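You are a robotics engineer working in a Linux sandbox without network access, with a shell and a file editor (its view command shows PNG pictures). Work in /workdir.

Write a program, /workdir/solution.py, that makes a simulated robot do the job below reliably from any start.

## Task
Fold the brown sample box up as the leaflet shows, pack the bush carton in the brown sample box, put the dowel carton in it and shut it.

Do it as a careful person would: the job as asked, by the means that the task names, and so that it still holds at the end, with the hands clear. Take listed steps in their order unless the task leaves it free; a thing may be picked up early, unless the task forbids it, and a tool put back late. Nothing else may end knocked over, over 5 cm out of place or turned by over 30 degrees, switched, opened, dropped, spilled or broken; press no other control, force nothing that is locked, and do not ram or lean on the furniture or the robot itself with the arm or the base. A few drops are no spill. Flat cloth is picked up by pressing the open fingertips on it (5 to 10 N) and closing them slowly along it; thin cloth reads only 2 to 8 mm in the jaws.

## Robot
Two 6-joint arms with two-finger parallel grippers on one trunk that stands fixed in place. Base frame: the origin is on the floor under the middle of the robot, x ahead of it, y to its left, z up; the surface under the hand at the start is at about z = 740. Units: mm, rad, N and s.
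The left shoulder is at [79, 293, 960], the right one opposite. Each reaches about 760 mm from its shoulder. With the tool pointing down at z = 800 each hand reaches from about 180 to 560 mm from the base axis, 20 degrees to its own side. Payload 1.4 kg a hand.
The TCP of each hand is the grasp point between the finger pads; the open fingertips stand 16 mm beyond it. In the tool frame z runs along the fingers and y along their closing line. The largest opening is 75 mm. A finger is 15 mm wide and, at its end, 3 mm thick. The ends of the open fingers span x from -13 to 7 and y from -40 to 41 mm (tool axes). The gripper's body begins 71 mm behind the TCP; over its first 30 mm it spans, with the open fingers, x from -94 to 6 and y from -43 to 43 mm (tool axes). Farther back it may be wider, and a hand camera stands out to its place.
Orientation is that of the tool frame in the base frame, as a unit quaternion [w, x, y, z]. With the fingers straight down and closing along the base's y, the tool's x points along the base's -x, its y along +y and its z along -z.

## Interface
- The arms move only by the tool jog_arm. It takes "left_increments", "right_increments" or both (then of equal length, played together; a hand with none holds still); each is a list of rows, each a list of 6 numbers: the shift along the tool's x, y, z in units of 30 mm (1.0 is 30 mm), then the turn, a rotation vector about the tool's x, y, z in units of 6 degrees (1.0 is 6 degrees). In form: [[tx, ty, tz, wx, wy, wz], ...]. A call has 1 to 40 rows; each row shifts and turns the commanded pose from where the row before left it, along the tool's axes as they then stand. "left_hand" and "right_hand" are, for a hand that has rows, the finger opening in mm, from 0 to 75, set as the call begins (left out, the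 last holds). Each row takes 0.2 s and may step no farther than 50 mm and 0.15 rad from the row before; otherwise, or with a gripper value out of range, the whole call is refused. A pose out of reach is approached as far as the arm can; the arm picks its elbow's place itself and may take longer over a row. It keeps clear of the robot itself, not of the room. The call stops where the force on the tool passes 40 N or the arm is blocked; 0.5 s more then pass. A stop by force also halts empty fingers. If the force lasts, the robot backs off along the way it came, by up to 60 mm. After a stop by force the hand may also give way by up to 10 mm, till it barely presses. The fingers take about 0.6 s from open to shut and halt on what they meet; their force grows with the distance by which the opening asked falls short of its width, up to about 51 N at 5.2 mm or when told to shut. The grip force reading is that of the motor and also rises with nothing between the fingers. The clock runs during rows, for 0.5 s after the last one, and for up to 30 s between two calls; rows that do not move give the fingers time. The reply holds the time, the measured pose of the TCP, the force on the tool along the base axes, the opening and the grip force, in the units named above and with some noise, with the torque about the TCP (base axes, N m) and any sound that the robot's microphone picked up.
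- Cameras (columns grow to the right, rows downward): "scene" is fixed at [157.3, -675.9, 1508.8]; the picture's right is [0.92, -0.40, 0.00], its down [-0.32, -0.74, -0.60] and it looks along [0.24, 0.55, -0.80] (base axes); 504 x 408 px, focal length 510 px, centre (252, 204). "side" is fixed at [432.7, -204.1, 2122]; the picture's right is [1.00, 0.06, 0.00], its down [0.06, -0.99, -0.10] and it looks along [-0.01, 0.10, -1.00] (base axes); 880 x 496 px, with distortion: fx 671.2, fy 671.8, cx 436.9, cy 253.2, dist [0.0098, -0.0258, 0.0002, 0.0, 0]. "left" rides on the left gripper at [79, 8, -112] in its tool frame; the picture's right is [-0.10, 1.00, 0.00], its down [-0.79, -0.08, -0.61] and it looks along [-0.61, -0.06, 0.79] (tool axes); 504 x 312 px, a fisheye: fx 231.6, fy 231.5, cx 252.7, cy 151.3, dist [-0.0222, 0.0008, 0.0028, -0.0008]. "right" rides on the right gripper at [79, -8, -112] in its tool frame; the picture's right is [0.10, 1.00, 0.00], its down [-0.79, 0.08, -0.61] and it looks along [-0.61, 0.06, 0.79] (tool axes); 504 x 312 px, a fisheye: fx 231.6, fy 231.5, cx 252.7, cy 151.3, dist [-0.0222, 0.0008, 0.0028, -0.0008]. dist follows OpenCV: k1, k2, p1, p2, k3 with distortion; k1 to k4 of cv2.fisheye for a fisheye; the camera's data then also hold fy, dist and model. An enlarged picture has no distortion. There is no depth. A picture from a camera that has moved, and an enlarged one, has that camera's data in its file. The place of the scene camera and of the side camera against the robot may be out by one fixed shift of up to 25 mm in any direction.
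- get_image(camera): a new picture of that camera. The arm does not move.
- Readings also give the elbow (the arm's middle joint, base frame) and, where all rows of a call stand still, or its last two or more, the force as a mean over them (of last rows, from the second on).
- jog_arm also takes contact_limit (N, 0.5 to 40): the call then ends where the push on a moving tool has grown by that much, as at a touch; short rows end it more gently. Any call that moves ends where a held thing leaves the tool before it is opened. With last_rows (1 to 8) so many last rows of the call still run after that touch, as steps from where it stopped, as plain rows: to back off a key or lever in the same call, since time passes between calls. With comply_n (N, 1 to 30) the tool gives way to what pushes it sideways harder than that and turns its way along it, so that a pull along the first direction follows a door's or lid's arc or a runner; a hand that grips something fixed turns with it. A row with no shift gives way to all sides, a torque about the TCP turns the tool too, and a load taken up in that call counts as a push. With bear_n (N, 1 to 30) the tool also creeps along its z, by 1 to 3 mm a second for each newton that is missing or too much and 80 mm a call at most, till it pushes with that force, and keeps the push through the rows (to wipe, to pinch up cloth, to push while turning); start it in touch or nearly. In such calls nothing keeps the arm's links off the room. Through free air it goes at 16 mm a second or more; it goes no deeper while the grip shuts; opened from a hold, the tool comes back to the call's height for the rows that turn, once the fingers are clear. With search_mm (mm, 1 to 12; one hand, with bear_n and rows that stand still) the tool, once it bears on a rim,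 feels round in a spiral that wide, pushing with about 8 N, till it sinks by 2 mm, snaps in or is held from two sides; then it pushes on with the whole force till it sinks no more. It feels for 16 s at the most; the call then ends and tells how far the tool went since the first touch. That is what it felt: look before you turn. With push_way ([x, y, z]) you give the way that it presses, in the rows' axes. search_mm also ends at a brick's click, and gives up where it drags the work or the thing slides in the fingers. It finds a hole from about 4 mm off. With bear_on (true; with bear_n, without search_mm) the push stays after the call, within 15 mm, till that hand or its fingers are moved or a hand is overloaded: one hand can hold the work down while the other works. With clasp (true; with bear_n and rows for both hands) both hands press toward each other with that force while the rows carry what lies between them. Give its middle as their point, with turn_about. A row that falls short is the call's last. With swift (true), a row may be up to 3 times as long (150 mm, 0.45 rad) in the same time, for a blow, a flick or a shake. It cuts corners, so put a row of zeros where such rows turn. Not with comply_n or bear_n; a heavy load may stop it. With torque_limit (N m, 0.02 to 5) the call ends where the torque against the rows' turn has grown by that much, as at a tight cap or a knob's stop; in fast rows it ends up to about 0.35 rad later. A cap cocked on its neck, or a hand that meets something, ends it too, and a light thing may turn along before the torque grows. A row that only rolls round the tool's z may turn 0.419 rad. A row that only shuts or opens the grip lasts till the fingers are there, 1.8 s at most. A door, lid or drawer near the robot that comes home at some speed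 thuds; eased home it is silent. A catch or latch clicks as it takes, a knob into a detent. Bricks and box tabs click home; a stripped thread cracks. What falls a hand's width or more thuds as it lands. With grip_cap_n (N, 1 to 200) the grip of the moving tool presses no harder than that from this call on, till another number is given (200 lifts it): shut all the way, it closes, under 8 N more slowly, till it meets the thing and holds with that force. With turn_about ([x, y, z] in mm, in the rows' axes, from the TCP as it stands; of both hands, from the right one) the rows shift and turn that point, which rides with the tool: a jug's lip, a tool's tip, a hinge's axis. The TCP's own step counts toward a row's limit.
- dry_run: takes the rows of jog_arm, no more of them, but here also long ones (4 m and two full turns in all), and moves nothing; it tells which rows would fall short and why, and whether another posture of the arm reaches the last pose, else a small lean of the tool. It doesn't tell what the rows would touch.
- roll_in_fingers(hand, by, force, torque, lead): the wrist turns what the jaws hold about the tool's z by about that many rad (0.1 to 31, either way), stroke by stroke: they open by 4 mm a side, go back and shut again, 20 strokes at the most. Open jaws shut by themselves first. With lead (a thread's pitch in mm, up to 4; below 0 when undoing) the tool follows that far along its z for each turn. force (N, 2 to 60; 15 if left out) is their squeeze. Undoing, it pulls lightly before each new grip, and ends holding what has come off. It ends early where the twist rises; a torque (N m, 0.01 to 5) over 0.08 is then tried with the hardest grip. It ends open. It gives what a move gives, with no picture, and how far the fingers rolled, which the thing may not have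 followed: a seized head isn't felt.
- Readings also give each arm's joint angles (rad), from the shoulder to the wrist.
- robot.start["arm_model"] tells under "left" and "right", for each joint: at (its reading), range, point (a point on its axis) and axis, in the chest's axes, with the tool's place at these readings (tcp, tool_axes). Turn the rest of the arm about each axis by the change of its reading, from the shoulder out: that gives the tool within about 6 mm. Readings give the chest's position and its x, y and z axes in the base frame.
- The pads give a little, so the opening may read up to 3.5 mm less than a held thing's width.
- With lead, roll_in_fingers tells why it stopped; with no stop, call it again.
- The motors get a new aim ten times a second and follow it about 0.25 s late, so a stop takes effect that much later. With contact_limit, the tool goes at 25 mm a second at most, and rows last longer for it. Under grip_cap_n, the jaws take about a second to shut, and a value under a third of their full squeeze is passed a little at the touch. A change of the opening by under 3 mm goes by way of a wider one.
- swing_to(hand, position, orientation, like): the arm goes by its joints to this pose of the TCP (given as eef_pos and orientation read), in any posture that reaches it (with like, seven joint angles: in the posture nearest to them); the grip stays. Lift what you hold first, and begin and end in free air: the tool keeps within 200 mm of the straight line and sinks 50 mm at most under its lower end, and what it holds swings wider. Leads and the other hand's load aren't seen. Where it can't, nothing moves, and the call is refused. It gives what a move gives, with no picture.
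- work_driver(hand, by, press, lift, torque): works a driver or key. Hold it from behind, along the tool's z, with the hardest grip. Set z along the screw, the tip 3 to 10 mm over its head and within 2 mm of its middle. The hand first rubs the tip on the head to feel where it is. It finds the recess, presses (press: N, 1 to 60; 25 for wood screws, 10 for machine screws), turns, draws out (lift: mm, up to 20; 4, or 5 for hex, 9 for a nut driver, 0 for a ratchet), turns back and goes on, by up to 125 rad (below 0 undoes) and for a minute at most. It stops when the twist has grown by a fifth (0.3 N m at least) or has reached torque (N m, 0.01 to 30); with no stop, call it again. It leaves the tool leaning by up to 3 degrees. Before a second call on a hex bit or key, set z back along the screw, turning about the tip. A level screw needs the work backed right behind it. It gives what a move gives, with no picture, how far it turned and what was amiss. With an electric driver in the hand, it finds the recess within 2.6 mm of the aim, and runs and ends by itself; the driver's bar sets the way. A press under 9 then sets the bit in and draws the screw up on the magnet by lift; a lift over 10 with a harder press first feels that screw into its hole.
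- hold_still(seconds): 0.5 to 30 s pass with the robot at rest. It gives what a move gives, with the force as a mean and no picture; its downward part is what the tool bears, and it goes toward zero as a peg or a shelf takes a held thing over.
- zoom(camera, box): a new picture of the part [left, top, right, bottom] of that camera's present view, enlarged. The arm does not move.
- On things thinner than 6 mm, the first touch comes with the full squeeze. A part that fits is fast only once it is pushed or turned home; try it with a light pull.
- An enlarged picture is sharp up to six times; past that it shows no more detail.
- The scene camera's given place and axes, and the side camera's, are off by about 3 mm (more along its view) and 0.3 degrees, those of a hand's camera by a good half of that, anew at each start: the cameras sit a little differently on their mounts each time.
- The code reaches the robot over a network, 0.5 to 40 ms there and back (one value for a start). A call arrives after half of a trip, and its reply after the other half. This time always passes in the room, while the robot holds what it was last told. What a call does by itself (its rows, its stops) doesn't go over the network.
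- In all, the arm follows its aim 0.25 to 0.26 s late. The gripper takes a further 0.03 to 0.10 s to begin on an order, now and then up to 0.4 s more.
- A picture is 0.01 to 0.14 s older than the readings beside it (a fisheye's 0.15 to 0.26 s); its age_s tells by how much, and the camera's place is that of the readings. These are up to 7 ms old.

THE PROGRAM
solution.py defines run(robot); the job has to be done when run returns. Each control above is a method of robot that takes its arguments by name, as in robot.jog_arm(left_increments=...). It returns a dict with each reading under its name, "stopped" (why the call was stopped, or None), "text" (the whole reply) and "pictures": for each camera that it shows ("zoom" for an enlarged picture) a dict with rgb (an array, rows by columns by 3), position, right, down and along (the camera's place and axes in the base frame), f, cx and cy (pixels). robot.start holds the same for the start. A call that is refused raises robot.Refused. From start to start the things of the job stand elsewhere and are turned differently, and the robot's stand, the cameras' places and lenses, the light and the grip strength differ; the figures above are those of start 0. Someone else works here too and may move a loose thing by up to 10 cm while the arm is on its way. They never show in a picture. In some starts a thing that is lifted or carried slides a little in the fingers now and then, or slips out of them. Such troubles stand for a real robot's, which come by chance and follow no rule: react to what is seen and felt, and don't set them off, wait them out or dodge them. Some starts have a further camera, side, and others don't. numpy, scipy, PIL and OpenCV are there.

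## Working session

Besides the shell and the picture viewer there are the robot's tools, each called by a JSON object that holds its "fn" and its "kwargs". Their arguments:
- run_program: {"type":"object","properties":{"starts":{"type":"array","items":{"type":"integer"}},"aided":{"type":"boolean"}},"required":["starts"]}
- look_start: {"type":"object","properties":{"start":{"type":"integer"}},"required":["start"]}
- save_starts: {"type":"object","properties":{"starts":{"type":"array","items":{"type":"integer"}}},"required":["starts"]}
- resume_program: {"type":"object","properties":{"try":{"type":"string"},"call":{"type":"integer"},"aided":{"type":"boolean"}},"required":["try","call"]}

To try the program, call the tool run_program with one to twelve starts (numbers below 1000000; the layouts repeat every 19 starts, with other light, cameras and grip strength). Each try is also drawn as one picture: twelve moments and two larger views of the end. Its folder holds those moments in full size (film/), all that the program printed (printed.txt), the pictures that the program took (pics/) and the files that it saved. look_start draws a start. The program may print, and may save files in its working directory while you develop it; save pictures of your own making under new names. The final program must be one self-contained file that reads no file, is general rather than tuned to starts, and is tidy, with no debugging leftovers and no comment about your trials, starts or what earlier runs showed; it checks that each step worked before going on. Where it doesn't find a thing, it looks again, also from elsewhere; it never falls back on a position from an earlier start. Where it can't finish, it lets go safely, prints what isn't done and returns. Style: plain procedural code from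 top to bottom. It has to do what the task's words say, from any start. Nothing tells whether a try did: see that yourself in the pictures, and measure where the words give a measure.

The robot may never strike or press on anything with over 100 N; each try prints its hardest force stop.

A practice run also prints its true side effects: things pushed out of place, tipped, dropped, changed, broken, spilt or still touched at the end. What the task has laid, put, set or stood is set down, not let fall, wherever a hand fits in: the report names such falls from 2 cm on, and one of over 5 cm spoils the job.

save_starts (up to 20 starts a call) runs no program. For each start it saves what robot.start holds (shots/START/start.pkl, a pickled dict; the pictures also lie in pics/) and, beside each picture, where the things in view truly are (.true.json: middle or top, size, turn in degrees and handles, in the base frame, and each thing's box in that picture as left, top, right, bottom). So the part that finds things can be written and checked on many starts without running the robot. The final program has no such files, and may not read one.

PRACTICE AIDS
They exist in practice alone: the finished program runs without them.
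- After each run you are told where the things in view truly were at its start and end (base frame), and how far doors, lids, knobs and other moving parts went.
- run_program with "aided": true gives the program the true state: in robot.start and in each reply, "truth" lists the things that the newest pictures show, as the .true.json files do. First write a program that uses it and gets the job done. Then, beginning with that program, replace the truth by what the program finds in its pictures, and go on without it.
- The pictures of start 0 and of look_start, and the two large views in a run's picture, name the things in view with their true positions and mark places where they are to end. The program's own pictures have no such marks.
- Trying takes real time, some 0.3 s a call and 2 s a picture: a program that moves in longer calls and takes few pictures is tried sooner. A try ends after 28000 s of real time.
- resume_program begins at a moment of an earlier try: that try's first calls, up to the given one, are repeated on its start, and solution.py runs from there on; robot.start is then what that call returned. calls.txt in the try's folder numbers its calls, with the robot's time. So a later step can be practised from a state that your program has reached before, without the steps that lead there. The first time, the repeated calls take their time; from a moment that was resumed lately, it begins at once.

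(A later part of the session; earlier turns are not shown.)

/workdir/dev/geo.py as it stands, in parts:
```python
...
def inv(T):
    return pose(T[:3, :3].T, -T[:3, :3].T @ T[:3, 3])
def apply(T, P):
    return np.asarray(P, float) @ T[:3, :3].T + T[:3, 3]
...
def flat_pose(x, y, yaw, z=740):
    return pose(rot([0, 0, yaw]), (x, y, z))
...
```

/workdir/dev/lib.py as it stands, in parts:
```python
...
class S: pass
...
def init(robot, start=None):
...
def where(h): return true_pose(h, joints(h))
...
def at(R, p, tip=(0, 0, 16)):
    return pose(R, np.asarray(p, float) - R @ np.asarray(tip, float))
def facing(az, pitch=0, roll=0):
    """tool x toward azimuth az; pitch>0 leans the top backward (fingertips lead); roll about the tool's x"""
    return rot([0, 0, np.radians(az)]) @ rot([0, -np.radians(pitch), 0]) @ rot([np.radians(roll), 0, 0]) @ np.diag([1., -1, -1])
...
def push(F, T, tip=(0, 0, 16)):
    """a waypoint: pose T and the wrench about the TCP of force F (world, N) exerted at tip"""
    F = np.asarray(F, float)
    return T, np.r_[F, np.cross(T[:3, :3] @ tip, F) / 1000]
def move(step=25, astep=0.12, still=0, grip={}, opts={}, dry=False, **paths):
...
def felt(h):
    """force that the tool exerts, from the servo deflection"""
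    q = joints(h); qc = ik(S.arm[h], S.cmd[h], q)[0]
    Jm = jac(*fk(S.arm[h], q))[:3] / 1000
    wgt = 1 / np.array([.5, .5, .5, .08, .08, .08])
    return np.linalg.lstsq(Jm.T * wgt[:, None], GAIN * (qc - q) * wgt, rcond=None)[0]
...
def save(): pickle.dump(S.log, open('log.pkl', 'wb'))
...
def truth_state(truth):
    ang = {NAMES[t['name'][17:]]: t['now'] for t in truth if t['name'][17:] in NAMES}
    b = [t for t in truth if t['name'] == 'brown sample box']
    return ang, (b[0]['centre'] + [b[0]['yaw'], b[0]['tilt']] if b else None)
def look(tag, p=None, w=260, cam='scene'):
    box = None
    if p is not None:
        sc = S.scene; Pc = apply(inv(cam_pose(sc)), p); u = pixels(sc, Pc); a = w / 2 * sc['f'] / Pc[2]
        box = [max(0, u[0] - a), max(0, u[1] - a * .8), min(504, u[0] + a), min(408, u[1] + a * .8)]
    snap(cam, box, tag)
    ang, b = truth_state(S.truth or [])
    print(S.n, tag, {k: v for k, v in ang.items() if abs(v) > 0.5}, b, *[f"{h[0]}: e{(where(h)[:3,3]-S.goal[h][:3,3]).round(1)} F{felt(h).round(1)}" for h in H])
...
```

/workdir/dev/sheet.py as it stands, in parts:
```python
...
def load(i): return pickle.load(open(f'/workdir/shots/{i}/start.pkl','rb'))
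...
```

```bash
cd /workdir/dev; cat geo.py kin.py lib.py
```

```text
import numpy as np, cv2
from scipy.spatial.transform import Rotation as Rot

def mirror(poly):
    return [(-x, y) for x, y in poly[::-1]]
def both(half):
    return half + mirror(half)
def flip(poly):
    return [(x, -y) for x, y in poly[::-1]]
SIDE = [(91.5, -73.8), (146.8, -73.8), (146.8, 73.8), (91.5, 73.8)]
EAR = [(94.6, 73.3), (144.8, 73.3), (144.8, 112.5), (135.0, 133.2), (94.6, 133.2)]
WING = [(87, 138.2), (93.5, 139.8), (100.5, 143.3), (109, 150), (117, 158.3), (126, 172.5), (134.2, 189.5), (134.2, 249.6), (87, 268.3)]
# name: parent, point on the crease, crease direction, outline
PANELS = {
    'base': (None, (0, 0), (1, 0), both([(91.5, -76.5), (91.5, 76.5)])),
    'side+': ('base', (91.5, 0), (0, -1), SIDE),
    'side-': ('base', (-91.5, 0), (0, 1), mirror(SIDE)),
    'fear+': ('side+', (0, -73.3), (-1, 0), flip(EAR)),
    'fear-': ('side-', (0, -73.3), (-1, 0), mirror(flip(EAR))),
    'bear+': ('side+', (0, 73.3), (1, 0), EAR),
    'bear-': ('side-', (0, 73.3), (1, 0), mirror(EAR)),
    'front': ('base', (0, -76.5), (-1, 0), both([(92.8, -132.2), (92.8, -76.5)])),
    'top': ('front', (0, -131.5), (-1, 0), both([(88.7, -138.4), (88.7, -131.5)])),
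    'inner': ('top', (0, -138.4), (-1, 0), both([(33, -192.1), (34.7, -195), (65.8, -195), (67.5, -192.1), (86, -192.1), (88.6, -138.4)])),
    'back': ('base', (0, 76.5), (1, 0), both([(91.5, 76.5), (91.5, 132.2)])),
    'lid': ('back', (0, 131.7), (1, 0), both([(87.7, 131.7), (87.7, 275)])),
    'wing+': ('lid', (87, 0), (0, -1), WING),
    'wing-': ('lid', (-87, 0), (0, 1), mirror(WING)),
    'flap': ('lid', (0, 274.8), (1, 0), both([(82.3, 274.8), (70.3, 321.5)])),
}
def pose(R=np.eye(3), p=(0, 0, 0)):
    T = np.eye(4); T[:3, :3] = R; T[:3, 3] = p
    return T
def rot(v):
    return cv2.Rodrigues(np.asarray(v, float))[0]
def rotvec(R):
    return Rot.from_matrix(R).as_rotvec()
def turn(axis, point, angle):
    R = rot(np.asarray(axis, float) * angle)
    return pose(R, point - R @ np.asarray(point, float))
def inv(T):
    return pose(T[:3, :3].T, -T[:3, :3].T @ T[:3, 3])
def apply(T, P):
    return np.asarray(P, float) @ T[:3, :3].T + T[:3, 3]
def panel_frames(ang):
    F = {}
    for n, (par, pt, ax, _) in PANELS.items():
        F[n] = np.eye(4) if par is None else F[par] @ turn((*ax, 0), (*pt, 1.5), np.radians(ang.get(n, 0)))
    return F
def flat_pose(x, y, yaw, z=740):
    return pose(rot([0, 0, yaw]), (x, y, z))
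def cam_pose(pic):
    R = np.array([pic['right'], pic['down'], pic['along']]).T
    u, _, vt = np.linalg.svd(R)
    return pose(u @ vt, pic['position'])
def pixels(pic, Pc):
    x, y, z = Pc[..., 0], Pc[..., 1], Pc[..., 2]
    model = pic.get('model')
    if model == 'fisheye':
        r = np.hypot(x, y) + 1e-9
        t = np.arctan2(r, z); k = pic['dist']
        s = t * (1 + t**2 * (k[0] + t**2 * (k[1] + t**2 * (k[2] + t**2 * k[3])))) / r
        a, b = x * s, y * s
    else:
        z = np.maximum(z, 1e-3)
        a, b = x / z, y / z
        if 'dist' in pic:
            k1, k2, p1, p2, k3 = pic['dist']
            r2 = np.minimum(a * a + b * b, 2.0)
            g = 1 + r2 * (k1 + r2 * (k2 + r2 * k3))
            a, b = a * g + 2 * p1 * a * b + p2 * (r2 + 2 * a * a), b * g + p1 * (r2 + 2 * b * b) + 2 * p2 * a * b
    return np.stack([pic['cx'] - 0.5 + pic['f'] * a, pic['cy'] - 0.5 + pic.get('fy', pic['f']) * b], -1)
import numpy as np
from geo import *
J6=[0,1,3,4,5,6]
def arm_from(start,h):
    m=start['arm_model'][h]
    ax=np.array(m['axis'])[J6];ax/=np.linalg.norm(ax,axis=1)[:,None]
    u,_,vt=np.linalg.svd(np.array(m['tool_axes']).T)
    c=np.array([0,0,start['chest position'][2]])
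    return dict(at=np.array(m['at'])[J6],range=np.array(m['range'])[J6],point=np.array(m['point'])[J6]+c,axis=ax,tool=pose(u@vt,m['tcp']+c))
def fk(A,q):
    T=np.eye(4);pts=[];axs=[];fr=[]
    for i in range(6):
        pts.append(apply(T,A['point'][i]));axs.append(T[:3,:3]@A['axis'][i])
        T=T@turn(A['axis'][i],A['point'][i],q[i]-A['at'][i]);fr.append(T)
    return T@A['tool'],np.array(pts),np.array(axs)
def jac(T,pts,axs): return np.c_[np.cross(axs,T[:3,3]-pts),axs].T
def ik(A,G,q,it=30):
    for _ in range(it):
        T,p,a=fk(A,q);Jm=jac(T,p,a);Jm[3:]*=200
        e=np.r_[G[:3,3]-T[:3,3],200*rotvec(G[:3,:3]@T[:3,:3].T)]
        if np.linalg.norm(e)<0.05: break
        d=np.linalg.solve(Jm.T@Jm+25*np.eye(6),Jm.T@e)
        q=np.clip(q+d*min(1,0.5/abs(d).max()),*A['range'].T)
    return q,np.linalg.norm(e)
def grav(T,pts,axs):
    com=np.array([(pts[1]+pts[2])/2,(pts[2]+pts[3])/2,(pts[3]+pts[4])/2,(pts[4]+pts[5])/2,apply(T,[-40,0,-90])])
    m=np.array([1.47,0.98,0.47,0.4,0.55]);tau=np.zeros(6)
    for i in range(1,6):
        tau[i]=np.cross((com[i-1:]-pts[i])/1000,np.outer(m[i-1:],[0,0,-9.81])).sum(0)@axs[i]
    return tau
import numpy as np, cv2, pickle, time
from scipy.optimize import least_squares
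from geo import *
from kin import *
import vis0
np.set_printoptions(suppress=True,linewidth=220)
H = ('left', 'right')
class S: pass
SIG = np.r_[[.015] * 3, [.04] * 3, [12] * 3, [.0003, .001, .001, .005, .005, .005], [1.5] * 3, [.003] * 3]
def read_pose(r, h):
    w, x, y, z = r[h + '_orientation']
    return pose(Rot.from_quat([x, y, z, w]).as_matrix(), r[h + '_eef_pos'])
def init(robot, start=None):
    S.robot = robot; S.r = robot.start; S.n = 0; S.log = []
    st = start or robot.start
    S.scene = {k: v for k, v in st['pictures']['scene'].items() if k != 'rgb'}
    S.arm = {h: arm_from(st, h) for h in H}
    S.cmd = {h: read_pose(S.r, h) for h in H}
    S.q = {h: joints(h) for h in H}
    S.cal = {h: np.zeros(21) for h in H}
    S.goal = {h: where(h) for h in H}
    S.push = {h: np.zeros(6) for h in H}
def joints(h):
    return ik(S.arm[h], read_pose(S.r, h), np.array(S.r[h + '_joint angles'])[J6])[0]
def true_pose(h, q, x=None):
    x = S.cal[h] if x is None else x
    A = S.arm[h]
    return pose(p=x[6:9]) @ fk(A, q + x[:6] + x[9:15] * grav(*fk(A, q)))[0]
def where(h): return true_pose(h, joints(h))
def solve(h, G, q):
    x = S.cal[h]; A = S.arm[h]
    qt, e = ik(A, pose(p=-x[6:9]) @ G, q + x[:6])
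    q = qt - x[:6] - x[9:15] * grav(*fk(A, qt - x[:6]))
    return q, e + 200 * np.abs(q - np.clip(q, *A['range'].T)).sum()
def tool(p, z=(0, 0, -1), x=(-1, 0, 0)):
    z = np.array(z, float); z /= np.linalg.norm(z)
    x = np.array(x, float); x -= z * (x @ z); x /= np.linalg.norm(x)
    return pose(np.array([x, np.cross(z, x), z]).T, p)
def at(R, p, tip=(0, 0, 16)):
    return pose(R, np.asarray(p, float) - R @ np.asarray(tip, float))
def facing(az, pitch=0, roll=0):
    """tool x toward azimuth az; pitch>0 leans the top backward (fingertips lead); roll about the tool's x"""
    return rot([0, 0, np.radians(az)]) @ rot([0, -np.radians(pitch), 0]) @ rot([np.radians(roll), 0, 0]) @ np.diag([1., -1, -1])
def between(A, B, t):
    return pose(A[:3, :3] @ rot(rotvec(A[:3, :3].T @ B[:3, :3]) * t), A[:3, 3] + (B[:3, 3] - A[:3, 3]) * t)
def densify(A, path, step, astep):
    out = []
    for B in path:
        n = int(max(1, np.ceil(np.linalg.norm(B[:3, 3] - A[:3, 3]) / step), np.ceil(np.linalg.norm(rotvec(A[:3, :3].T @ B[:3, :3])) / astep)))
        out += [between(A, B, (k + 1) / n) for k in range(n)]; A = B
    return out
def rows(A, path):
    out = []
    for B in path:
        D = inv(A) @ B
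        out.append([float(v) for v in np.r_[D[:3, 3] / 30, np.degrees(rotvec(D[:3, :3])) / 6]]); A = B
    return out
GAIN = np.array([80, 80, 80, 10, 10, 10.])
def push(F, T, tip=(0, 0, 16)):
    """a waypoint: pose T and the wrench about the TCP of force F (world, N) exerted at tip"""
    F = np.asarray(F, float)
    return T, np.r_[F, np.cross(T[:3, :3] @ tip, F) / 1000]
def move(step=25, astep=0.12, still=0, grip={}, opts={}, dry=False, **paths):
    G = {}
    for h, p in paths.items():
        A, wa = S.goal[h], S.push[h]; G[h] = []
        for w in p if isinstance(p, list) else [p]:
            B, wb = w if isinstance(w, tuple) else (w, np.zeros(6))
            seg = densify(A, [B], step, astep)
            m = max(len(seg), int(np.ceil(np.linalg.norm((wb - wa)[:3]) / 2)))
            G[h] += [(between(A, B, k / m), wa + (wb - wa) * k / m) for k in range(1, m + 1)]
            A, wa = B, wb
    n = max(len(p) for p in G.values()) + still
    G = {h: p + [p[-1]] * (n - len(p)) for h, p in G.items()}
    Q = {}; P = {}
    for h in G:
        q = S.q[h]; Q[h] = []; P[h] = []
        for T, w in G[h]:
            q, e = solve(h, T, q); Q[h].append(q)
            if e > 1: raise RuntimeError(f'UNREACHABLE {h} {T[:3, 3].round()} {q.round(2)} {e:.1f}')
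            Jm = jac(*fk(S.arm[h], q)); Jm[:3] /= 1000
            qc = q + Jm.T @ w / GAIN
            qk = np.clip(qc, S.arm[h]['range'][:, 0] + 0.01, S.arm[h]['range'][:, 1] - 0.01)
            if abs(qk - qc).max() > 0.011: print('push clipped', qc.round(2))
            P[h].append(fk(S.arm[h], qk)[0])
    for k in range(0, n, 40):
        a = {h + '_increments': rows(S.cmd[h], p[k:k + 40]) for h, p in P.items()}
        if dry: return S.robot.dry_run(**a)['text']
        a.update({h + '_hand': g for h, g in grip.items()})
        S.r = S.robot.jog_arm(**a, **opts); S.n += 1
        j = min(n, k + 40) - 1
        for h in P: S.cmd[h], (S.goal[h], S.push[h]), S.q[h] = P[h][j], G[h][j], Q[h][j]
        extra = [l for l in S.r['text'].split('\n') if not l.startswith(('left_', 'right_', 'time_s', 'chest', 'left joints', 'right joints'))]
        if extra: print('   [%d]' % S.n, extra)
        if S.r['stopped'] or 'out of reach' in S.r['text']:
            print('STOP', S.n, S.r['stopped'])
            for h in P: S.cmd[h] = read_pose(S.r, h); S.q[h] = joints(h); S.goal[h] = where(h); S.push[h] = np.zeros(6)
            break
    return S.r
def felt(h):
    """force that the tool exerts, from the servo deflection"""
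    q = joints(h); qc = ik(S.arm[h], S.cmd[h], q)[0]
    Jm = jac(*fk(S.arm[h], q))[:3] / 1000
    wgt = 1 / np.array([.5, .5, .5, .08, .08, .08])
    return np.linalg.lstsq(Jm.T * wgt[:, None], GAIN * (qc - q) * wgt, rcond=None)[0]
def snap(cam, box=None, tag=''):
    r = S.robot.get_image(camera=cam) if box is None else S.robot.zoom(camera=cam, box=[int(b) for b in box])
    S.n += 1
    p = list(r['pictures'].values())[0]
    S.truth = r.get('truth')
    S.log.append(dict(n=S.n, cam=cam, tag=tag, pic=p, r={k: v for k, v in S.r.items() if k not in ('pictures', 'text')}, cmd=dict(S.cmd), truth=S.truth, tp={h: where(h) for h in H}))
    return p
def save(): pickle.dump(S.log, open('log.pkl', 'wb'))
NAMES = {'right side': 'side+', 'left side': 'side-', 'right front ear': 'fear+', 'left front ear': 'fear-', 'right back ear': 'bear+', 'left back ear': 'bear-', 'front wall': 'front', 'wall top': 'top', 'inner wall': 'inner', 'back wall': 'back', 'lid': 'lid', 'right lid wing': 'wing+', 'left lid wing': 'wing-', 'lid flap': 'flap'}
def truth_state(truth):
    ang = {NAMES[t['name'][17:]]: t['now'] for t in truth if t['name'][17:] in NAMES}
    b = [t for t in truth if t['name'] == 'brown sample box']
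    return ang, (b[0]['centre'] + [b[0]['yaw'], b[0]['tilt']] if b else None)
def look(tag, p=None, w=260, cam='scene'):
    box = None
    if p is not None:
        sc = S.scene; Pc = apply(inv(cam_pose(sc)), p); u = pixels(sc, Pc); a = w / 2 * sc['f'] / Pc[2]
        box = [max(0, u[0] - a), max(0, u[1] - a * .8), min(504, u[0] + a), min(408, u[1] + a * .8)]
    snap(cam, box, tag)
    ang, b = truth_state(S.truth or [])
    print(S.n, tag, {k: v for k, v in ang.items() if abs(v) > 0.5}, b, *[f"{h[0]}: e{(where(h)[:3,3]-S.goal[h][:3,3]).round(1)} F{felt(h).round(1)}" for h in H])
def pose_error(A, B):
    D = inv(A) @ B
    return np.r_[D[:3, 3], rotvec(D[:3, :3])]
def eye(h, q, X, x): return true_pose(h, q, x) @ X @ pose(rot(x[18:]), x[15:18])
def fit_cal(h, obs):
    def res(y):
        return np.concatenate([W @ pose_error(C, eye(h, q, X, y * SIG)) for q, X, C, W in obs] + [y])
    s = least_squares(res, np.zeros(21), loss='soft_l1', f_scale=2)
    S.cal[h] = s.x * SIG
    print(h, 'cal rms', s.fun[:-21].std().round(2), (S.cal[h] * np.where(SIG < 1, 57.3, 1)).round(2))
```

View /workdir/start0/pics/000_scene.png

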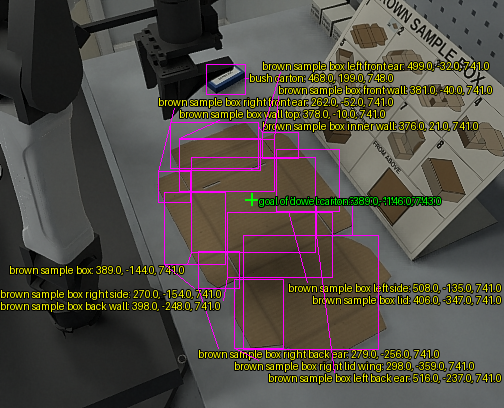

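```bash
cd /workdir/dev; cat vis0.py viz.py show.py; cat ../runs/006_start0/solution.py; ls ../runs/013_start0 ../runs/013_start0/film; cat ../runs/013_start0/printed.txt | head -50
```

```text
import numpy as np,cv2
from geo import *
def brown(rgb):
    im=cv2.GaussianBlur(rgb.astype('f4'),(0,0),0.7)
    return (im[...,0]-im[...,2])/(im.sum(-1)+12), im.mean(-1)
def inside(poly,P):
    poly=np.asarray(poly,float);a=poly;b=np.roll(poly,-1,0)
    x,y=P[...,0,None],P[...,1,None]
    c=((a[:,1]>y)!=(b[:,1]>y))&(x<(b[:,0]-a[:,0])*(y-a[:,1])/(b[:,1]-a[:,1]+1e-12)+a[:,0])
    return c.sum(-1)%2==1
def flat_edges(step=4):
    P=[];N=[]
    for n,(_,_,_,poly) in PANELS.items():
        poly=np.array(poly,float)
        for a,b in zip(poly,np.roll(poly,-1,0)):
            L=np.linalg.norm(b-a)
            if L<6: continue
            t=(b-a)/L;nn=np.array([t[1],-t[0]])
            for s in np.arange(3,L-2.9,step):
                p=a+t*s
                if any(inside(q[3],p+nn*d) for q in PANELS.values() for d in (1,5)): continue
                P.append(p);N.append(nn)
    return np.array(P),np.array(N)
EP,EN=flat_edges()
def sample(im,u): return cv2.remap(im,u[...,0].astype('f4'),u[...,1].astype('f4'),cv2.INTER_LINEAR,borderMode=cv2.BORDER_CONSTANT,borderValue=np.nan)
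def find_edges(pic,M,rng,BL):
    # M: box->camera
    b,l=BL
    eye=inv(M)[:3,3]
    P=np.c_[EP,np.where(((eye[:2]-EP)*EN).sum(1)>0,0.5,3.)]
    T=np.c_[-EN[:,1],EN[:,0],0*EN[:,0]]
    u=pixels(pic,apply(M,P));t=pixels(pic,apply(M,P+T))-u;o=pixels(pic,apply(M,P+np.c_[EN,0*EN[:,0]]))-u
    n=np.c_[t[:,1],-t[:,0]];n/=np.linalg.norm(n,axis=1)[:,None];n*=np.sign((n*o).sum(1))[:,None]
    s=np.arange(-rng-4,rng+4.01,0.5)
    U=u[:,None]+n[:,None]*s[:,None]
    pb=sample(b,U);pl=sample(l,U)
    g=pb[:,6:-10]-pb[:,10:-6]
    ok=(pb[:,:-16]>0.09)&(pb[:,16:]<0.06)&(pl[:,16:]>0.75*pl[:,:-16])
    g=np.nan_to_num(np.where(ok,g,0))
    k=g.argmax(1);i=np.arange(len(k));good=(g[i,k]>0.04)&(k>0)&(k<g.shape[1]-1)
    k=np.clip(k,1,g.shape[1]-2)
    d=(g[i,k-1]-g[i,k+1])/(2*(g[i,k-1]-2*g[i,k]+g[i,k+1])-1e-9)
    off=s[8:-8][k]+np.clip(d,-1,1)*0.5
    return P[good],(u+n*off[:,None])[good],n[good]
def fit_cam(pic,C,B):
    from scipy.optimize import least_squares
    BL=brown(pic['rgb']);x=np.zeros(6)
    f=lambda x:C@pose(rot(x[3:]),x[:3])
    for rng in (25,15,8,4,3):
        P,u,n=find_edges(pic,inv(f(x))@B,rng,BL)
        res=lambda x:np.r_[((pixels(pic,apply(inv(f(x))@B,P))-u)*n).sum(1),x[:3]/10]
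        s=least_squares(res,x,loss='soft_l1',f_scale=rng/10,x_scale=[1,1,1,.005,.005,.005]);x=s.x
    cov=np.linalg.inv(s.jac.T@s.jac)
    return f(x),len(P),np.median(abs(s.fun)),cov,(P,u,n)
import numpy as np,cv2,pickle
from geo import *
def draw_box(im,pic,C,B,ang={},col=(0,255,0),sc=1):
    F=panel_frames(ang)
    for n,(_,_,_,poly) in PANELS.items():
        P=np.array([(x,y,3.) for x,y in poly+poly[:1]])
        P=np.concatenate([np.linspace(a,b,8) for a,b in zip(P[:-1],P[1:])])
        u=(pixels(pic,apply(inv(C)@B@F[n],P))+0.5)*sc-0.5
        cv2.polylines(im,[np.round(np.clip(u,-5e3,5e3)*16).astype(np.int32)],False,col,1,cv2.LINE_AA,4)
def bgr(pic,sc=1,gain=1.4):
    im=cv2.convertScaleAbs(pic['rgb'][:,:,::-1],alpha=gain)
    return cv2.resize(im,None,fx=sc,fy=sc,interpolation=cv2.INTER_CUBIC if sc>1 else cv2.INTER_AREA) if sc!=1 else im.copy()
def label(im,t):
    cv2.putText(im,str(t),(3,14),0,0.5,(0,0,255),1,cv2.LINE_AA); return im
def grid(ims,n,out='/workdir/dev/v/a.png'):
    H=max(i.shape[0] for i in ims);W=max(i.shape[1] for i in ims)
    ims=[cv2.copyMakeBorder(i,0,H-i.shape[0],0,W-i.shape[1],0) for i in ims]
    while len(ims)%n: ims.append(np.zeros_like(ims[0]))
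    cv2.imwrite(out,np.vstack([np.hstack(ims[k:k+n]) for k in range(0,len(ims),n)]))
import sys,glob
from viz import *
run=sorted(glob.glob('/workdir/runs/*'))[-1] if sys.argv[1]=='-' else glob.glob(f'/workdir/runs/{sys.argv[1]}*')[0]
L=pickle.load(open(run+'/log.pkl','rb'))
n=int(sys.argv[2]);sc=float(sys.argv[3])
if len(sys.argv)>4: L=eval('L['+sys.argv[4]+']')
def g(p): return 170/max(np.percentile(p['rgb'],90),60)
grid([label(bgr(e['pic'],sc,g(e['pic'])),f"{e['n']} {e['tag']}") for e in L],n)
import sys; sys.path.insert(0,'/workdir/dev')
from lib import *
def run(robot):
    init(robot)
    B=flat_pose(*np.load('/workdir/dev/true_poses.npy')[0])
    park={'left':tool((300,330,930)),'right':tool((280,-400,930))}
    move(left=park['left'])
    for h in ('right','left'):
        obs=[]
        sh=S.arm[h]['point'][0]
        for dx,dy,z,daz,pitch,roll in ((0,0,130,0,0,0),(-40,60,90,60,-15,0),(-40,-60,90,-60,-15,0),(0,60,60,-70,10,20),(0,-60,60,70,10,-20),(-60,0,150,0,15,0),(20,0,60,0,-35,0),(0,80,80,0,-10,25),(0,-30,80,0,-10,-25)):
            p=B[:3,3]+[dx,dy,z]
            az=np.degrees(np.arctan2(*(sh-p)[1::-1]))
            T=pose(facing(az+daz,pitch,roll),p)
            if solve(h,T,S.q[h])[1]>1: print('skip',dx,dy);continue
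            move(**{h:T},still=1)
            pic=snap(h);C0=cam_pose(pic)
            C,n,m,cov,_=vis0.fit_cam(pic,C0,B)
            cov=cov*0.5**2+np.diag([.4]*3+[.002]*3)**2
            obs.append((joints(h),inv(read_pose(S.r,h))@C0,C,np.linalg.cholesky(np.linalg.inv(cov)).T))
            print(n,m.round(2),pose_error(S.cmd[h],read_pose(S.r,h)).round(3))
        move(**{h:park[h]})
        fit_cal(h,obs)
    pickle.dump(S.cal,open('/workdir/dev/cal_0.pkl','wb'))
    save()
../runs/013_start0:
calls.txt
film
film.png
log.pkl
pics
printed.txt
solution.py

../runs/013_start0/film:
00_0s.png
01_0s.png
02_0s.png
03_7s.png
04_14s.png
05_14s.png
06_20s.png
07_20s.png
08_26s.png
09_33s.png
10_33s.png
11_33s.png
3 prof {} [389.0, -144.0, 741.0, -175.0, 0] l: e[-0.   0.2 -0. ] F[-0. -0. -0.] r: e[0.6 0.9 1.7] F[-0.3 -0.4 -1.4]
4 prof {} [389.0, -144.0, 741.0, -175.0, 0] l: e[-0.   0.2 -0. ] F[-0. -0. -0.] r: e[0.6 0.9 1.7] F[-0.3 -0.4 -1.4]
6 prof {} [389.0, -144.0, 741.0, -175.0, 0] l: e[-0.   0.2 -0. ] F[-0. -0. -0.] r: e[-0.8 -1.2 -0.5] F[0.2 0.5 0.7]
7 prof {} [389.0, -144.0, 741.0, -175.0, 0] l: e[-0.   0.2 -0. ] F[-0. -0. -0.] r: e[-0.8 -1.2 -0.5] F[0.2 0.5 0.7]
hold [-37.4 -54.4   0.8] [ -0.1   0.3 -12.4]
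dn [152.7  45.6   3.4] [-1.4  0.2 -3. ]
2 [144.8  43.8   3.4] [-2.6  0.1 -2.3]
4 [143.   45.4   4.2] [-4.3 -0.2 -1.5]
15 push {} [390.0, -145.0, 741.0, -175.0, 0] l: e[-2.6  3.9 -3.1] F[  0.   -0.1 -12.3] r: e[ 2.6 -0.1  1.6] F[ 4.2  0.5 -1.5]
3 [142.1  45.4   6.2] [-2.7 -0.4  2.5]
17 a3 {'side+': 1.3} [390.0, -145.0, 741.0, -175.0, 0] l: e[-2.5  3.9 -3.1] F[  0.   -0.1 -12.3] r: e[ 2.8 -0.1  0.8] F[2.7 0.6 2.5]
6 [121.8  34.2  15.9] [-1.   0.2 -0.1]
19 a6 {'side+': 0.9} [391.0, -145.0, 741.0, -175.0, 0] l: e[-2.5  3.9 -3.1] F[  0.   -0.1 -12.3] r: e[19.9 11.4  9.7] F[ 1.  -0.1 -0.1]
10 [119.1  33.1  19.5] [0.9 0.1 1.7]
21 a10 {'side+': 0.9} [391.0, -145.0, 741.0, -175.0, 0] l: e[-2.5  3.9 -3.1] F[  0.   -0.1 -12.3] r: e[21.6 12.8  9.8] F[-0.9 -0.2  1.7]
20 [118.8  35.2  28.1] [ 0.8 -0.2  1.4]
23 a20 {'side+': 0.9} [391.0, -145.0, 741.0, -175.0, 0] l: e[-2.5  3.9 -3.1] F[  0.   -0.1 -12.3] r: e[20.  10.6  9. ] F[-0.8  0.1  1.4]
30 [117.7  37.8  35.7] [ 1.1 -0.3  1.6]
25 a30 {'side+': 0.9} [390.0, -145.0, 741.0, -175.0, 0] l: e[-2.5  3.9 -3.1] F[  0.   -0.1 -12.3] r: e[17.6  8.   7.5] F[-1.1  0.2  1.6]
45 [116.2  39.8  43.7] [ 1.1 -0.1  2.1]
27 a45 {'side+': 0.9} [390.0, -145.0, 741.0, -175.0, 0] l: e[-2.5  3.9 -3.1] F[  0.   -0.1 -12.3] r: e[11.5  5.5  3.4] F[-1.1  0.   2.1]
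29 rel {'side+': 0.9} [390.0, -145.0, 741.0, -175.0, 0] l: e[-2.6  3.9 -3.1] F[  0.   -0.1 -12.3] r: e[ 0.8  0.5 -0.3] F[-0.8 -0.1  1.5]
```

```bash
cd /workdir/dev; ls v ../pics ../runs/002_start5/pics ../runs/003_start0/pics | head -80; python3 show.py 013 2 1 0:4
```

```text
../pics:

../runs/002_start5/pics:
000_left.json
000_left.png
000_right.json
000_right.png
000_scene.json
000_scene.png
000_side.json
000_side.png
001_zoom.json
001_zoom.png
002_zoom.json
002_zoom.png
003_zoom.json
003_zoom.png
004_zoom.json
004_zoom.png
005_zoom.json
005_zoom.png
006_zoom.json
006_zoom.png
007_zoom.json
007_zoom.png
008_right.json
008_right.png

../runs/003_start0/pics:
000_left.json
000_left.png
000_right.json
000_right.png
000_scene.json
000_scene.png
000_side.json
000_side.png

v:
a.png
all_scene.png
all_side.png
b.png
ortho.png
```

View /workdir/dev/v/a.png

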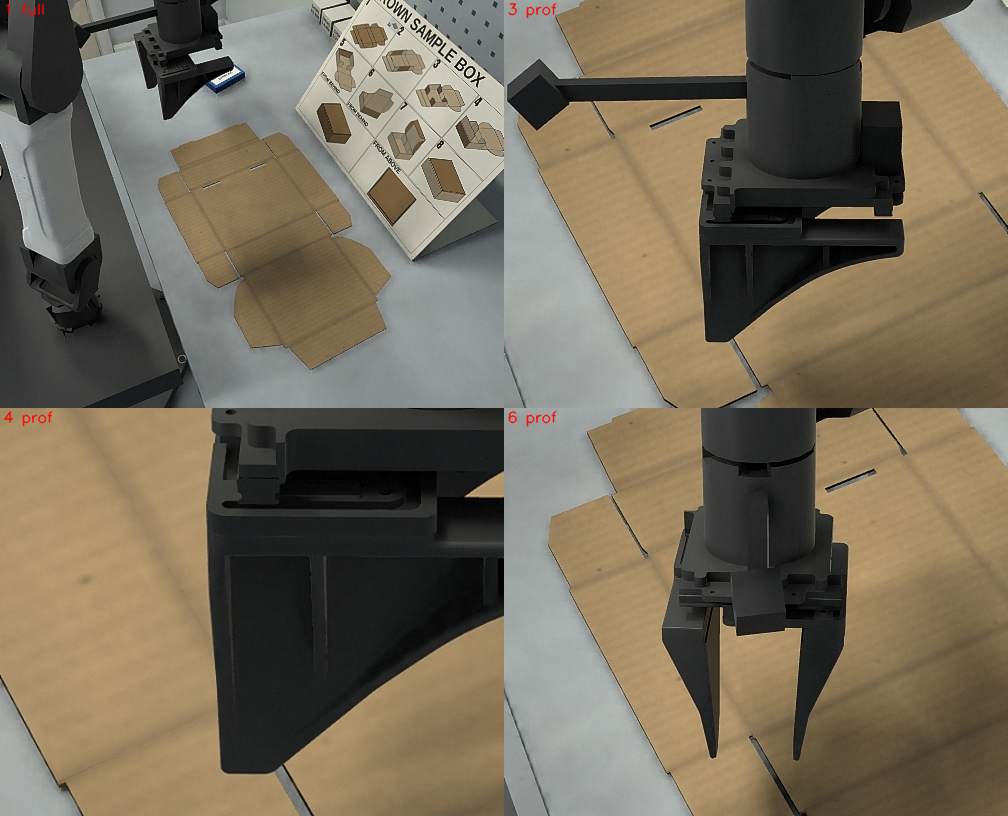

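```bash
cd /workdir; cat > solution.py <<'EOF'
import sys; sys.path.insert(0,'/workdir/dev')
from lib import *
def run(robot):
  try:
    init(robot)
    S.cal=pickle.load(open('/workdir/dev/cal_0.pkl','rb'));S.goal={h:where(h) for h in H}
    B=flat_pose(*np.load('/workdir/dev/true_poses.npy')[0])
    def P(R,p,tip=(0,0,16),F=(0,0,0)): return push(B[:3,:3]@F,B@at(R,p,tip),tip)
    def rep(t,h='right'):
        w=S.r[h+'_width'];T=inv(B)@where(h)
        ang,b=truth_state(S.r.get('truth') or [])
        print(t,'in',apply(T,[0,-w/2,16]).round(1),'out',apply(T,[0,w/2,16]).round(1),'w',w,S.r[h+'_gripper_force'],(B[:3,:3].T@felt(h)).round(1),{k:v for k,v in ang.items() if abs(v)>.3},b,round(time.time()-t0),S.r['time_s'])
    t0=time.time()
    y=0;tip=(0,-37.5,16)
    R=lambda r:facing(90,0,-r)
    c=apply(B,[110,y,30])
    move(right=P(R(2.3),(76,y,50),tip),grip={'right':75})
    move(right=P(R(2.3),(76,y,6),tip),step=10,still=1);rep('dn')
    move(right=P(R(2.3),(76,y,6),tip,(0,0,-14)),step=10,still=2);rep('press')
    move(right=P(R(2.3),(76,y,6),(0,-35.5,16),(0,0,-14)),grip={'right':0},opts=dict(grip_cap_n=8),still=8);rep('close')
    look('close',c,220)
    for r in (5,8,12,18,25,35,45):
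        w=S.r['right_width']
        move(right=P(R(r),(76,y,6),(0,-w/2,16),(0,0,-14)),astep=.03,still=1);rep(r)
        if r in(8,18,35,45): look(f'a{r}',c,220)
    move(right=P(R(r),(76,y,6),(0,-w/2,16),(0,0,-3)),grip={'right':75},still=4);rep('open')
    move(right=P(R(r),(60,y,60),(0,-w/2,16)),still=2);rep('up')
    look('rel',c)
  finally: save()
EOF
```

```text
(no output)
```

{"fn": "run_program", "kwargs": {"starts": [0], "aided": true}}

```text
start 0: the program crashed; ended at 25 s after 17 calls; force stops 0; side effects: sample box is still touched; picture: runs/014_start0/film.png
truly, at the start (base frame, mm): brown sample box middle [389.0, -144.0, 741.0], turned -175.0 degrees; bush carton middle [468.0, 199.0, 748.0], turned 18.0 degrees; brown sample box inside top [389.0, -146.0, 743.0], turned -175.0 degrees; dowel carton middle [366.0, 298.0, 748.0], turned -1.0 degrees; brown sample box inner wall middle [376.0, 21.0, 741.0], turned to -0.0 degrees (shut 90.0, open 0.0); brown sample box wall top middle [378.0, -10.0, 741.0], turned to -0.0 degrees (shut 90.0, open 0.0); brown sample box right side middle [270.0, -154.0, 741.0], turned to -0.0 degrees (shut 90.0, open 0.0); brown sample box right front ear middle [262.0, -52.0, 741.0], turned to -0.0 degrees (shut 90.0, open 0.0); brown sample box front wall middle [381.0, -40.0, 741.0], turned to -0.0 degrees (shut 90.0, open 0.0); brown sample box right back ear middle [279.0, -256.0, 741.0], turned to 0.0 degrees (shut 90.0, open 0.0); brown sample box left front ear middle [499.0, -32.0, 741.0], turned to -0.0 degrees (shut 90.0, open 0.0); brown sample box back wall middle [398.0, -248.0, 741.0], turned to -0.0 degrees (shut 90.0, open 0.0); brown sample box left side middle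 [508.0, -135.0, 741.0], turned to -0.0 degrees (shut 90.0, open 0.0); brown sample box right lid wing middle [298.0, -359.0, 741.0], turned to 0.0 degrees (shut 90.0, open 0.0); brown sample box lid middle [406.0, -347.0, 741.0], turned to 0.0 degrees (shut 90.0, open 0.0); brown sample box left back ear middle [516.0, -237.0, 741.0], turned to 0.0 degrees (shut 90.0, open 0.0)
truly, at the end (base frame, mm): brown sample box middle [380.0, -141.0, 741.0], turned -175.0 degrees; bush carton middle [468.0, 199.0, 748.0], turned 18.0 degrees; brown sample box inside top [380.0, -142.0, 743.0], turned -175.0 degrees; dowel carton middle [366.0, 298.0, 748.0], turned -1.0 degrees; brown sample box right side middle [261.0, -152.0, 742.0], turned to 0.6 degrees (shut 90.0, open 0.0); brown sample box right front ear middle [251.0, -50.0, 742.0], turned to 0.3 degrees (shut 90.0, open 0.0); brown sample box front wall middle [370.0, -37.0, 742.0], turned to 0.6 degrees (shut 90.0, open 0.0); brown sample box right back ear middle [271.0, -254.0, 742.0], turned to 0.4 degrees (shut 90.0, open 0.0); brown sample box back wall middle [389.0, -244.0, 742.0], turned to 0.2 degrees (shut 90.0, open 0.0); brown sample box wall top middle [367.0, -6.0, 742.0], turned to -0.0 degrees (shut 90.0, open 0.0); brown sample box inner wall middle [364.0, 24.0, 742.0], turned to -0.1 degrees (shut 90.0, open 0.0); brown sample box left side middle [498.0, -130.0, 742.0], turned to 0.0 degrees (shut 90.0, open 0.0); brown sample box left front ear middle [488.0, -27.0, 742.0], turned to 0.2 degrees (shut 90.0, open 0.0); brown sample box left back ear middle [508.0, -232.0, 742.0], turned to 0.1 degrees (shut 90.0, open 0.0); brown sample box right lid wing middle [291.0, -356.0, 742.0],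 turned to 0.1 degrees (shut 90.0, open 0.0); brown sample box lid middle [398.0, -343.0, 742.0], turned to -0.2 degrees (shut 90.0, open 0.0)
truly, parts that move: brown sample box inner wall turns from 90 (shut) to 0 (open) degrees: -0 at the start, -0.1 to -0 on the way, -0.1 at the end; brown sample box wall top turns from 90 (shut) to 0 (open) degrees: -0 at the start, -0 to -0 on the way, -0 at the end; brown sample box right side turns from 90 (shut) to 0 (open) degrees: -0 at the start, -0 to 0.6 on the way, 0.6 at the end; brown sample box right front ear turns from 90 (shut) to 0 (open) degrees: -0 at the start, -0 to 0.3 on the way, 0.3 at the end; brown sample box front wall turns from 90 (shut) to 0 (open) degrees: -0 at the start, -0 to 0.6 on the way, 0.6 at the end; brown sample box right back ear turns from 90 (shut) to 0 (open) degrees: 0 at the start, 0 to 0.4 on the way, 0.4 at the end; brown sample box left front ear turns from 90 (shut) to 0 (open) degrees: -0 at the start, -0 to 0.2 on the way, 0.2 at the end; brown sample box back wall turns from 90 (shut) to 0 (open) degrees: -0 at the start, -0 to 0.2 on the way, 0.2 at the end
6 7.5
close in [89.4 -1.   3.6] out [127.1  -0.8   4.7] w 37.7 0.9 [  3.1  -0.7 -10.3] {} [381.0, -143.0, 741.0, -175.0, 0] 8 10.2
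5 close {} [381.0, -143.0, 741.0, -175.0, 0] l: e[-0.   0.2 -0. ] F[-0. -0. -0.] r: e[ 2.9  1.1 -3.3] F[ -3.1   0.5 -10.3]
5 in [96.2 -2.   3.9] out [96.2 -2.   3.9] w 0.0 16.0 [  1.3  -0.  -10.8] {} [373.0, -142.0, 741.0, -174.0, 0] 12 12.4
8 in [93.2  0.4  3. ] out [93.2  0.4  3. ] w 0.0 16.1 [ -1.4   0.7 -11.9] {} [373.0, -142.0, 741.0, -174.0, 0] 14 13.6
8 a8 {} [373.0, -142.0, 741.0, -174.0, 0] l: e[-0.   0.1 -0. ] F[-0.   0.1  0. ] r: e[-16.2  -1.7  -3.1] F[  1.5  -0.6 -11.9]
12 in [92.8  0.3  3.1] out [92.8  0.3  3.1] w 0.0 16.2 [ -1.8   0.7 -11.7] {} [373.0, -142.0, 741.0, -174.0, 0] 16 14.9
18 in [92.2  0.8  2.9] out [92.2  0.8  2.9] w 0.0 16.6 [ -2.    0.4 -11. ] {} [373.0, -142.0, 741.0, -174.0, 0] 18 16.5
11 a18 {} [373.0, -142.0, 741.0, -174.0, 0] l: e[-0.   0.1 -0. ] F[-0.   0.1  0. ] r: e[-15.3  -2.   -3.3] F[  2.   -0.2 -11. ]
25 in [92.1  0.7  2.6] out [92.1  0.7  2.6] w 0.0 15.6 [ -2.5   0.4 -10.4] {} [373.0, -142.0, 741.0, -174.0, 0] 21 18.2
35 in [91.   0.6  2. ] out [91.   0.6  2. ] w 0.0 15.8 [ -3.5   0.  -10.2] {} [373.0, -142.0, 741.0, -174.0, 0] 23 20.2
14 a35 {} [373.0, -142.0, 741.0, -174.0, 0] l: e[-0.   0.1 -0. ] F[-0.   0.1  0. ] r: e[-14.2  -1.7  -4.5] F[  3.4   0.3 -10.2]
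45 in [80.  -0.9  0.7] out [80.  -0.9  0.7] w 0.0 16.5 [ -2.2   0.1 -11.6] {} [375.0, -142.0, 741.0, -174.0, 0] 26 22.2
16 a45 {} [375.0, -142.0, 741.0, -174.0, 0] l: e[-0.   0.1 -0. ] F[-0.   0.1  0. ] r: e[-4.   0.5 -5.4] F[  2.2   0.  -11.6]
open in [56.1 -6.1  3. ] out [106.7  -9.9  55.6] w 73.1 0.1 [  2.3   2.7 -10.1] {'side+': 0.6, 'front': 0.6, 'bear+': 0.4} [380.0, -141.0, 741.0, -175.0, 0] 29 24.8
Traceback (most recent call last):
  File "solution.py", line 27, in run
    move(right=P(R(r),(60,y,60),(0,-w/2,16)),still=2);rep('up')
    ~~~~^^^^^^^^^^^^^^^^^^^^^^^^^^^^^^^^^^^^^^^^^^^^^
  File "/workdir/dev/lib.py", line 80, in move
    if e > 1: raise RuntimeError(f'UNREACHABLE {h} {T[:3, 3].round()} {q.round(2)} {e:.1f}')
              ^^^^^^^^^^^^^^^^^^^^^^^^^^^^^^^^^^^^^^^^^^^^^^^^^^^^^^^^^^^^^^^^^^^^^^^^^^^^^^
RuntimeError: UNREACHABLE right [ 335. -149.  793.] [ 0.49  1.07  1.22  1.47  1.25 -1.25] 19.3
```

```bash
cd /workdir/dev; head -5 ../runs/014_start0/printed.txt; python3 show.py - 2 1 0:2
```

```text
dn in [74.8 -0.9  7.7] out [149.8  -1.2  10.7] w 75.0 0.0 [-0.3  0.1 -1.9] {} [389.0, -144.0, 741.0, -175.0, 0] 3 5.1
press in [80.2  1.1  3.4] out [155.1   1.1   7.6] w 75.0 0.0 [  2.1  -0.4 -12.2] {} [389.0, -144.0, 741.0, -175.0, 0] 6 7.5
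close in [89.4 -1.   3.6] out [127.1  -0.8   4.7] w 37.7 0.9 [  3.1  -0.7 -10.3] {} [381.0, -143.0, 741.0, -175.0, 0] 8 10.2
5 close {} [381.0, -143.0, 741.0, -175.0, 0] l: e[-0.   0.2 -0. ] F[-0. -0. -0.] r: e[ 2.9  1.1 -3.3] F[ -3.1   0.5 -10.3]
5 in [96.2 -2.   3.9] out [96.2 -2.   3.9] w 0.0 16.0 [  1.3  -0.  -10.8] {} [373.0, -142.0, 741.0, -174.0, 0] 12 12.4
```

View /workdir/dev/v/a.png

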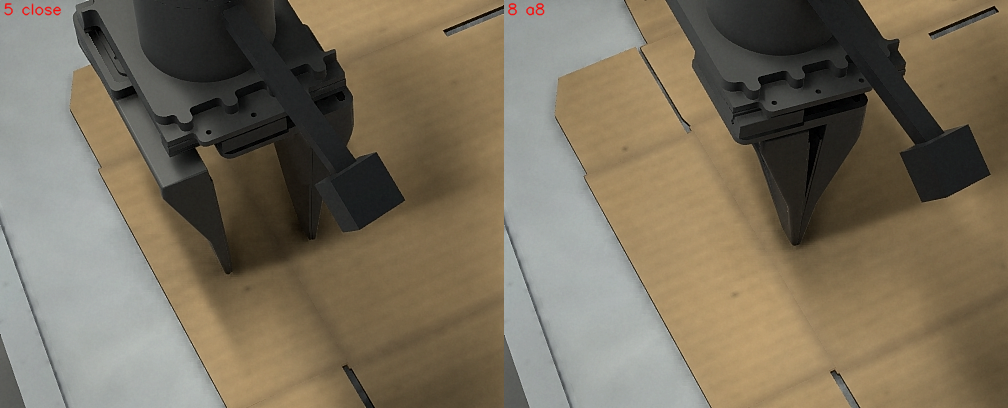

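```bash
cd /workdir; cat > solution.py <<'EOF'
import sys; sys.path.insert(0,'/workdir/dev')
from lib import *
def run(robot):
  try:
    init(robot)
    S.cal=pickle.load(open('/workdir/dev/cal_0.pkl','rb'));S.goal={h:where(h) for h in H}
    B=flat_pose(*np.load('/workdir/dev/true_poses.npy')[0])
    def P(R,p,tip=(0,0,16),F=(0,0,0)): return push(B[:3,:3]@F,B@at(R,p,tip),tip)
    def rep(t,h='right'):
        w=S.r[h+'_width'];T=inv(B)@where(h)
        ang,b=truth_state(S.r.get('truth') or [])
        print(t,'in',apply(T,[0,-w/2,16]).round(1),'out',apply(T,[0,w/2,16]).round(1),'w',w,S.r[h+'_gripper_force'],(B[:3,:3].T@felt(h)).round(1),{k:v for k,v in ang.items() if abs(v)>.3},b)
    y=0;tip=(0,-37.5,16)
    R=lambda r:facing(90,0,-r)
    c=apply(B,[110,y,30])
    move(right=P(R(-3),(76,y,50),tip),grip={'right':75})
    move(right=P(R(-3),(76,y,5),tip),step=10,still=1);rep('dn')
    move(right=P(R(-3),(76,y,4),(0,-30,16),(0,0,-14)) and (P(R(-3),(76,y,4),tip)[0],P(R(-3),(76,y,4),(0,-25,16),(0,0,-14))[1]),step=10,still=2);rep('press')
    move(right=(S.goal['right'],S.push['right']),grip={'right':0},opts=dict(grip_cap_n=8),still=8);rep('close')
    look('close',c,220)
    for r in (0,3,6,10,15,20,30,40):
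        w=S.r['right_width']
        move(right=P(R(r),(78,y,4),(0,-w/2,16),(0,0,-14)),astep=.03,still=1);rep(r)
        if r in(6,20,40): look(f'a{r}',c,220)
    move(right=P(R(r),(78,y,4),(0,-w/2,16),(0,0,-3)),grip={'right':75},still=4);rep('open')
    move(right=P(R(20),(78,y,70),(0,-w/2,16)),still=2);rep('up')
    look('rel',c)
  finally: save()
EOF
```

```text
(no output)
```

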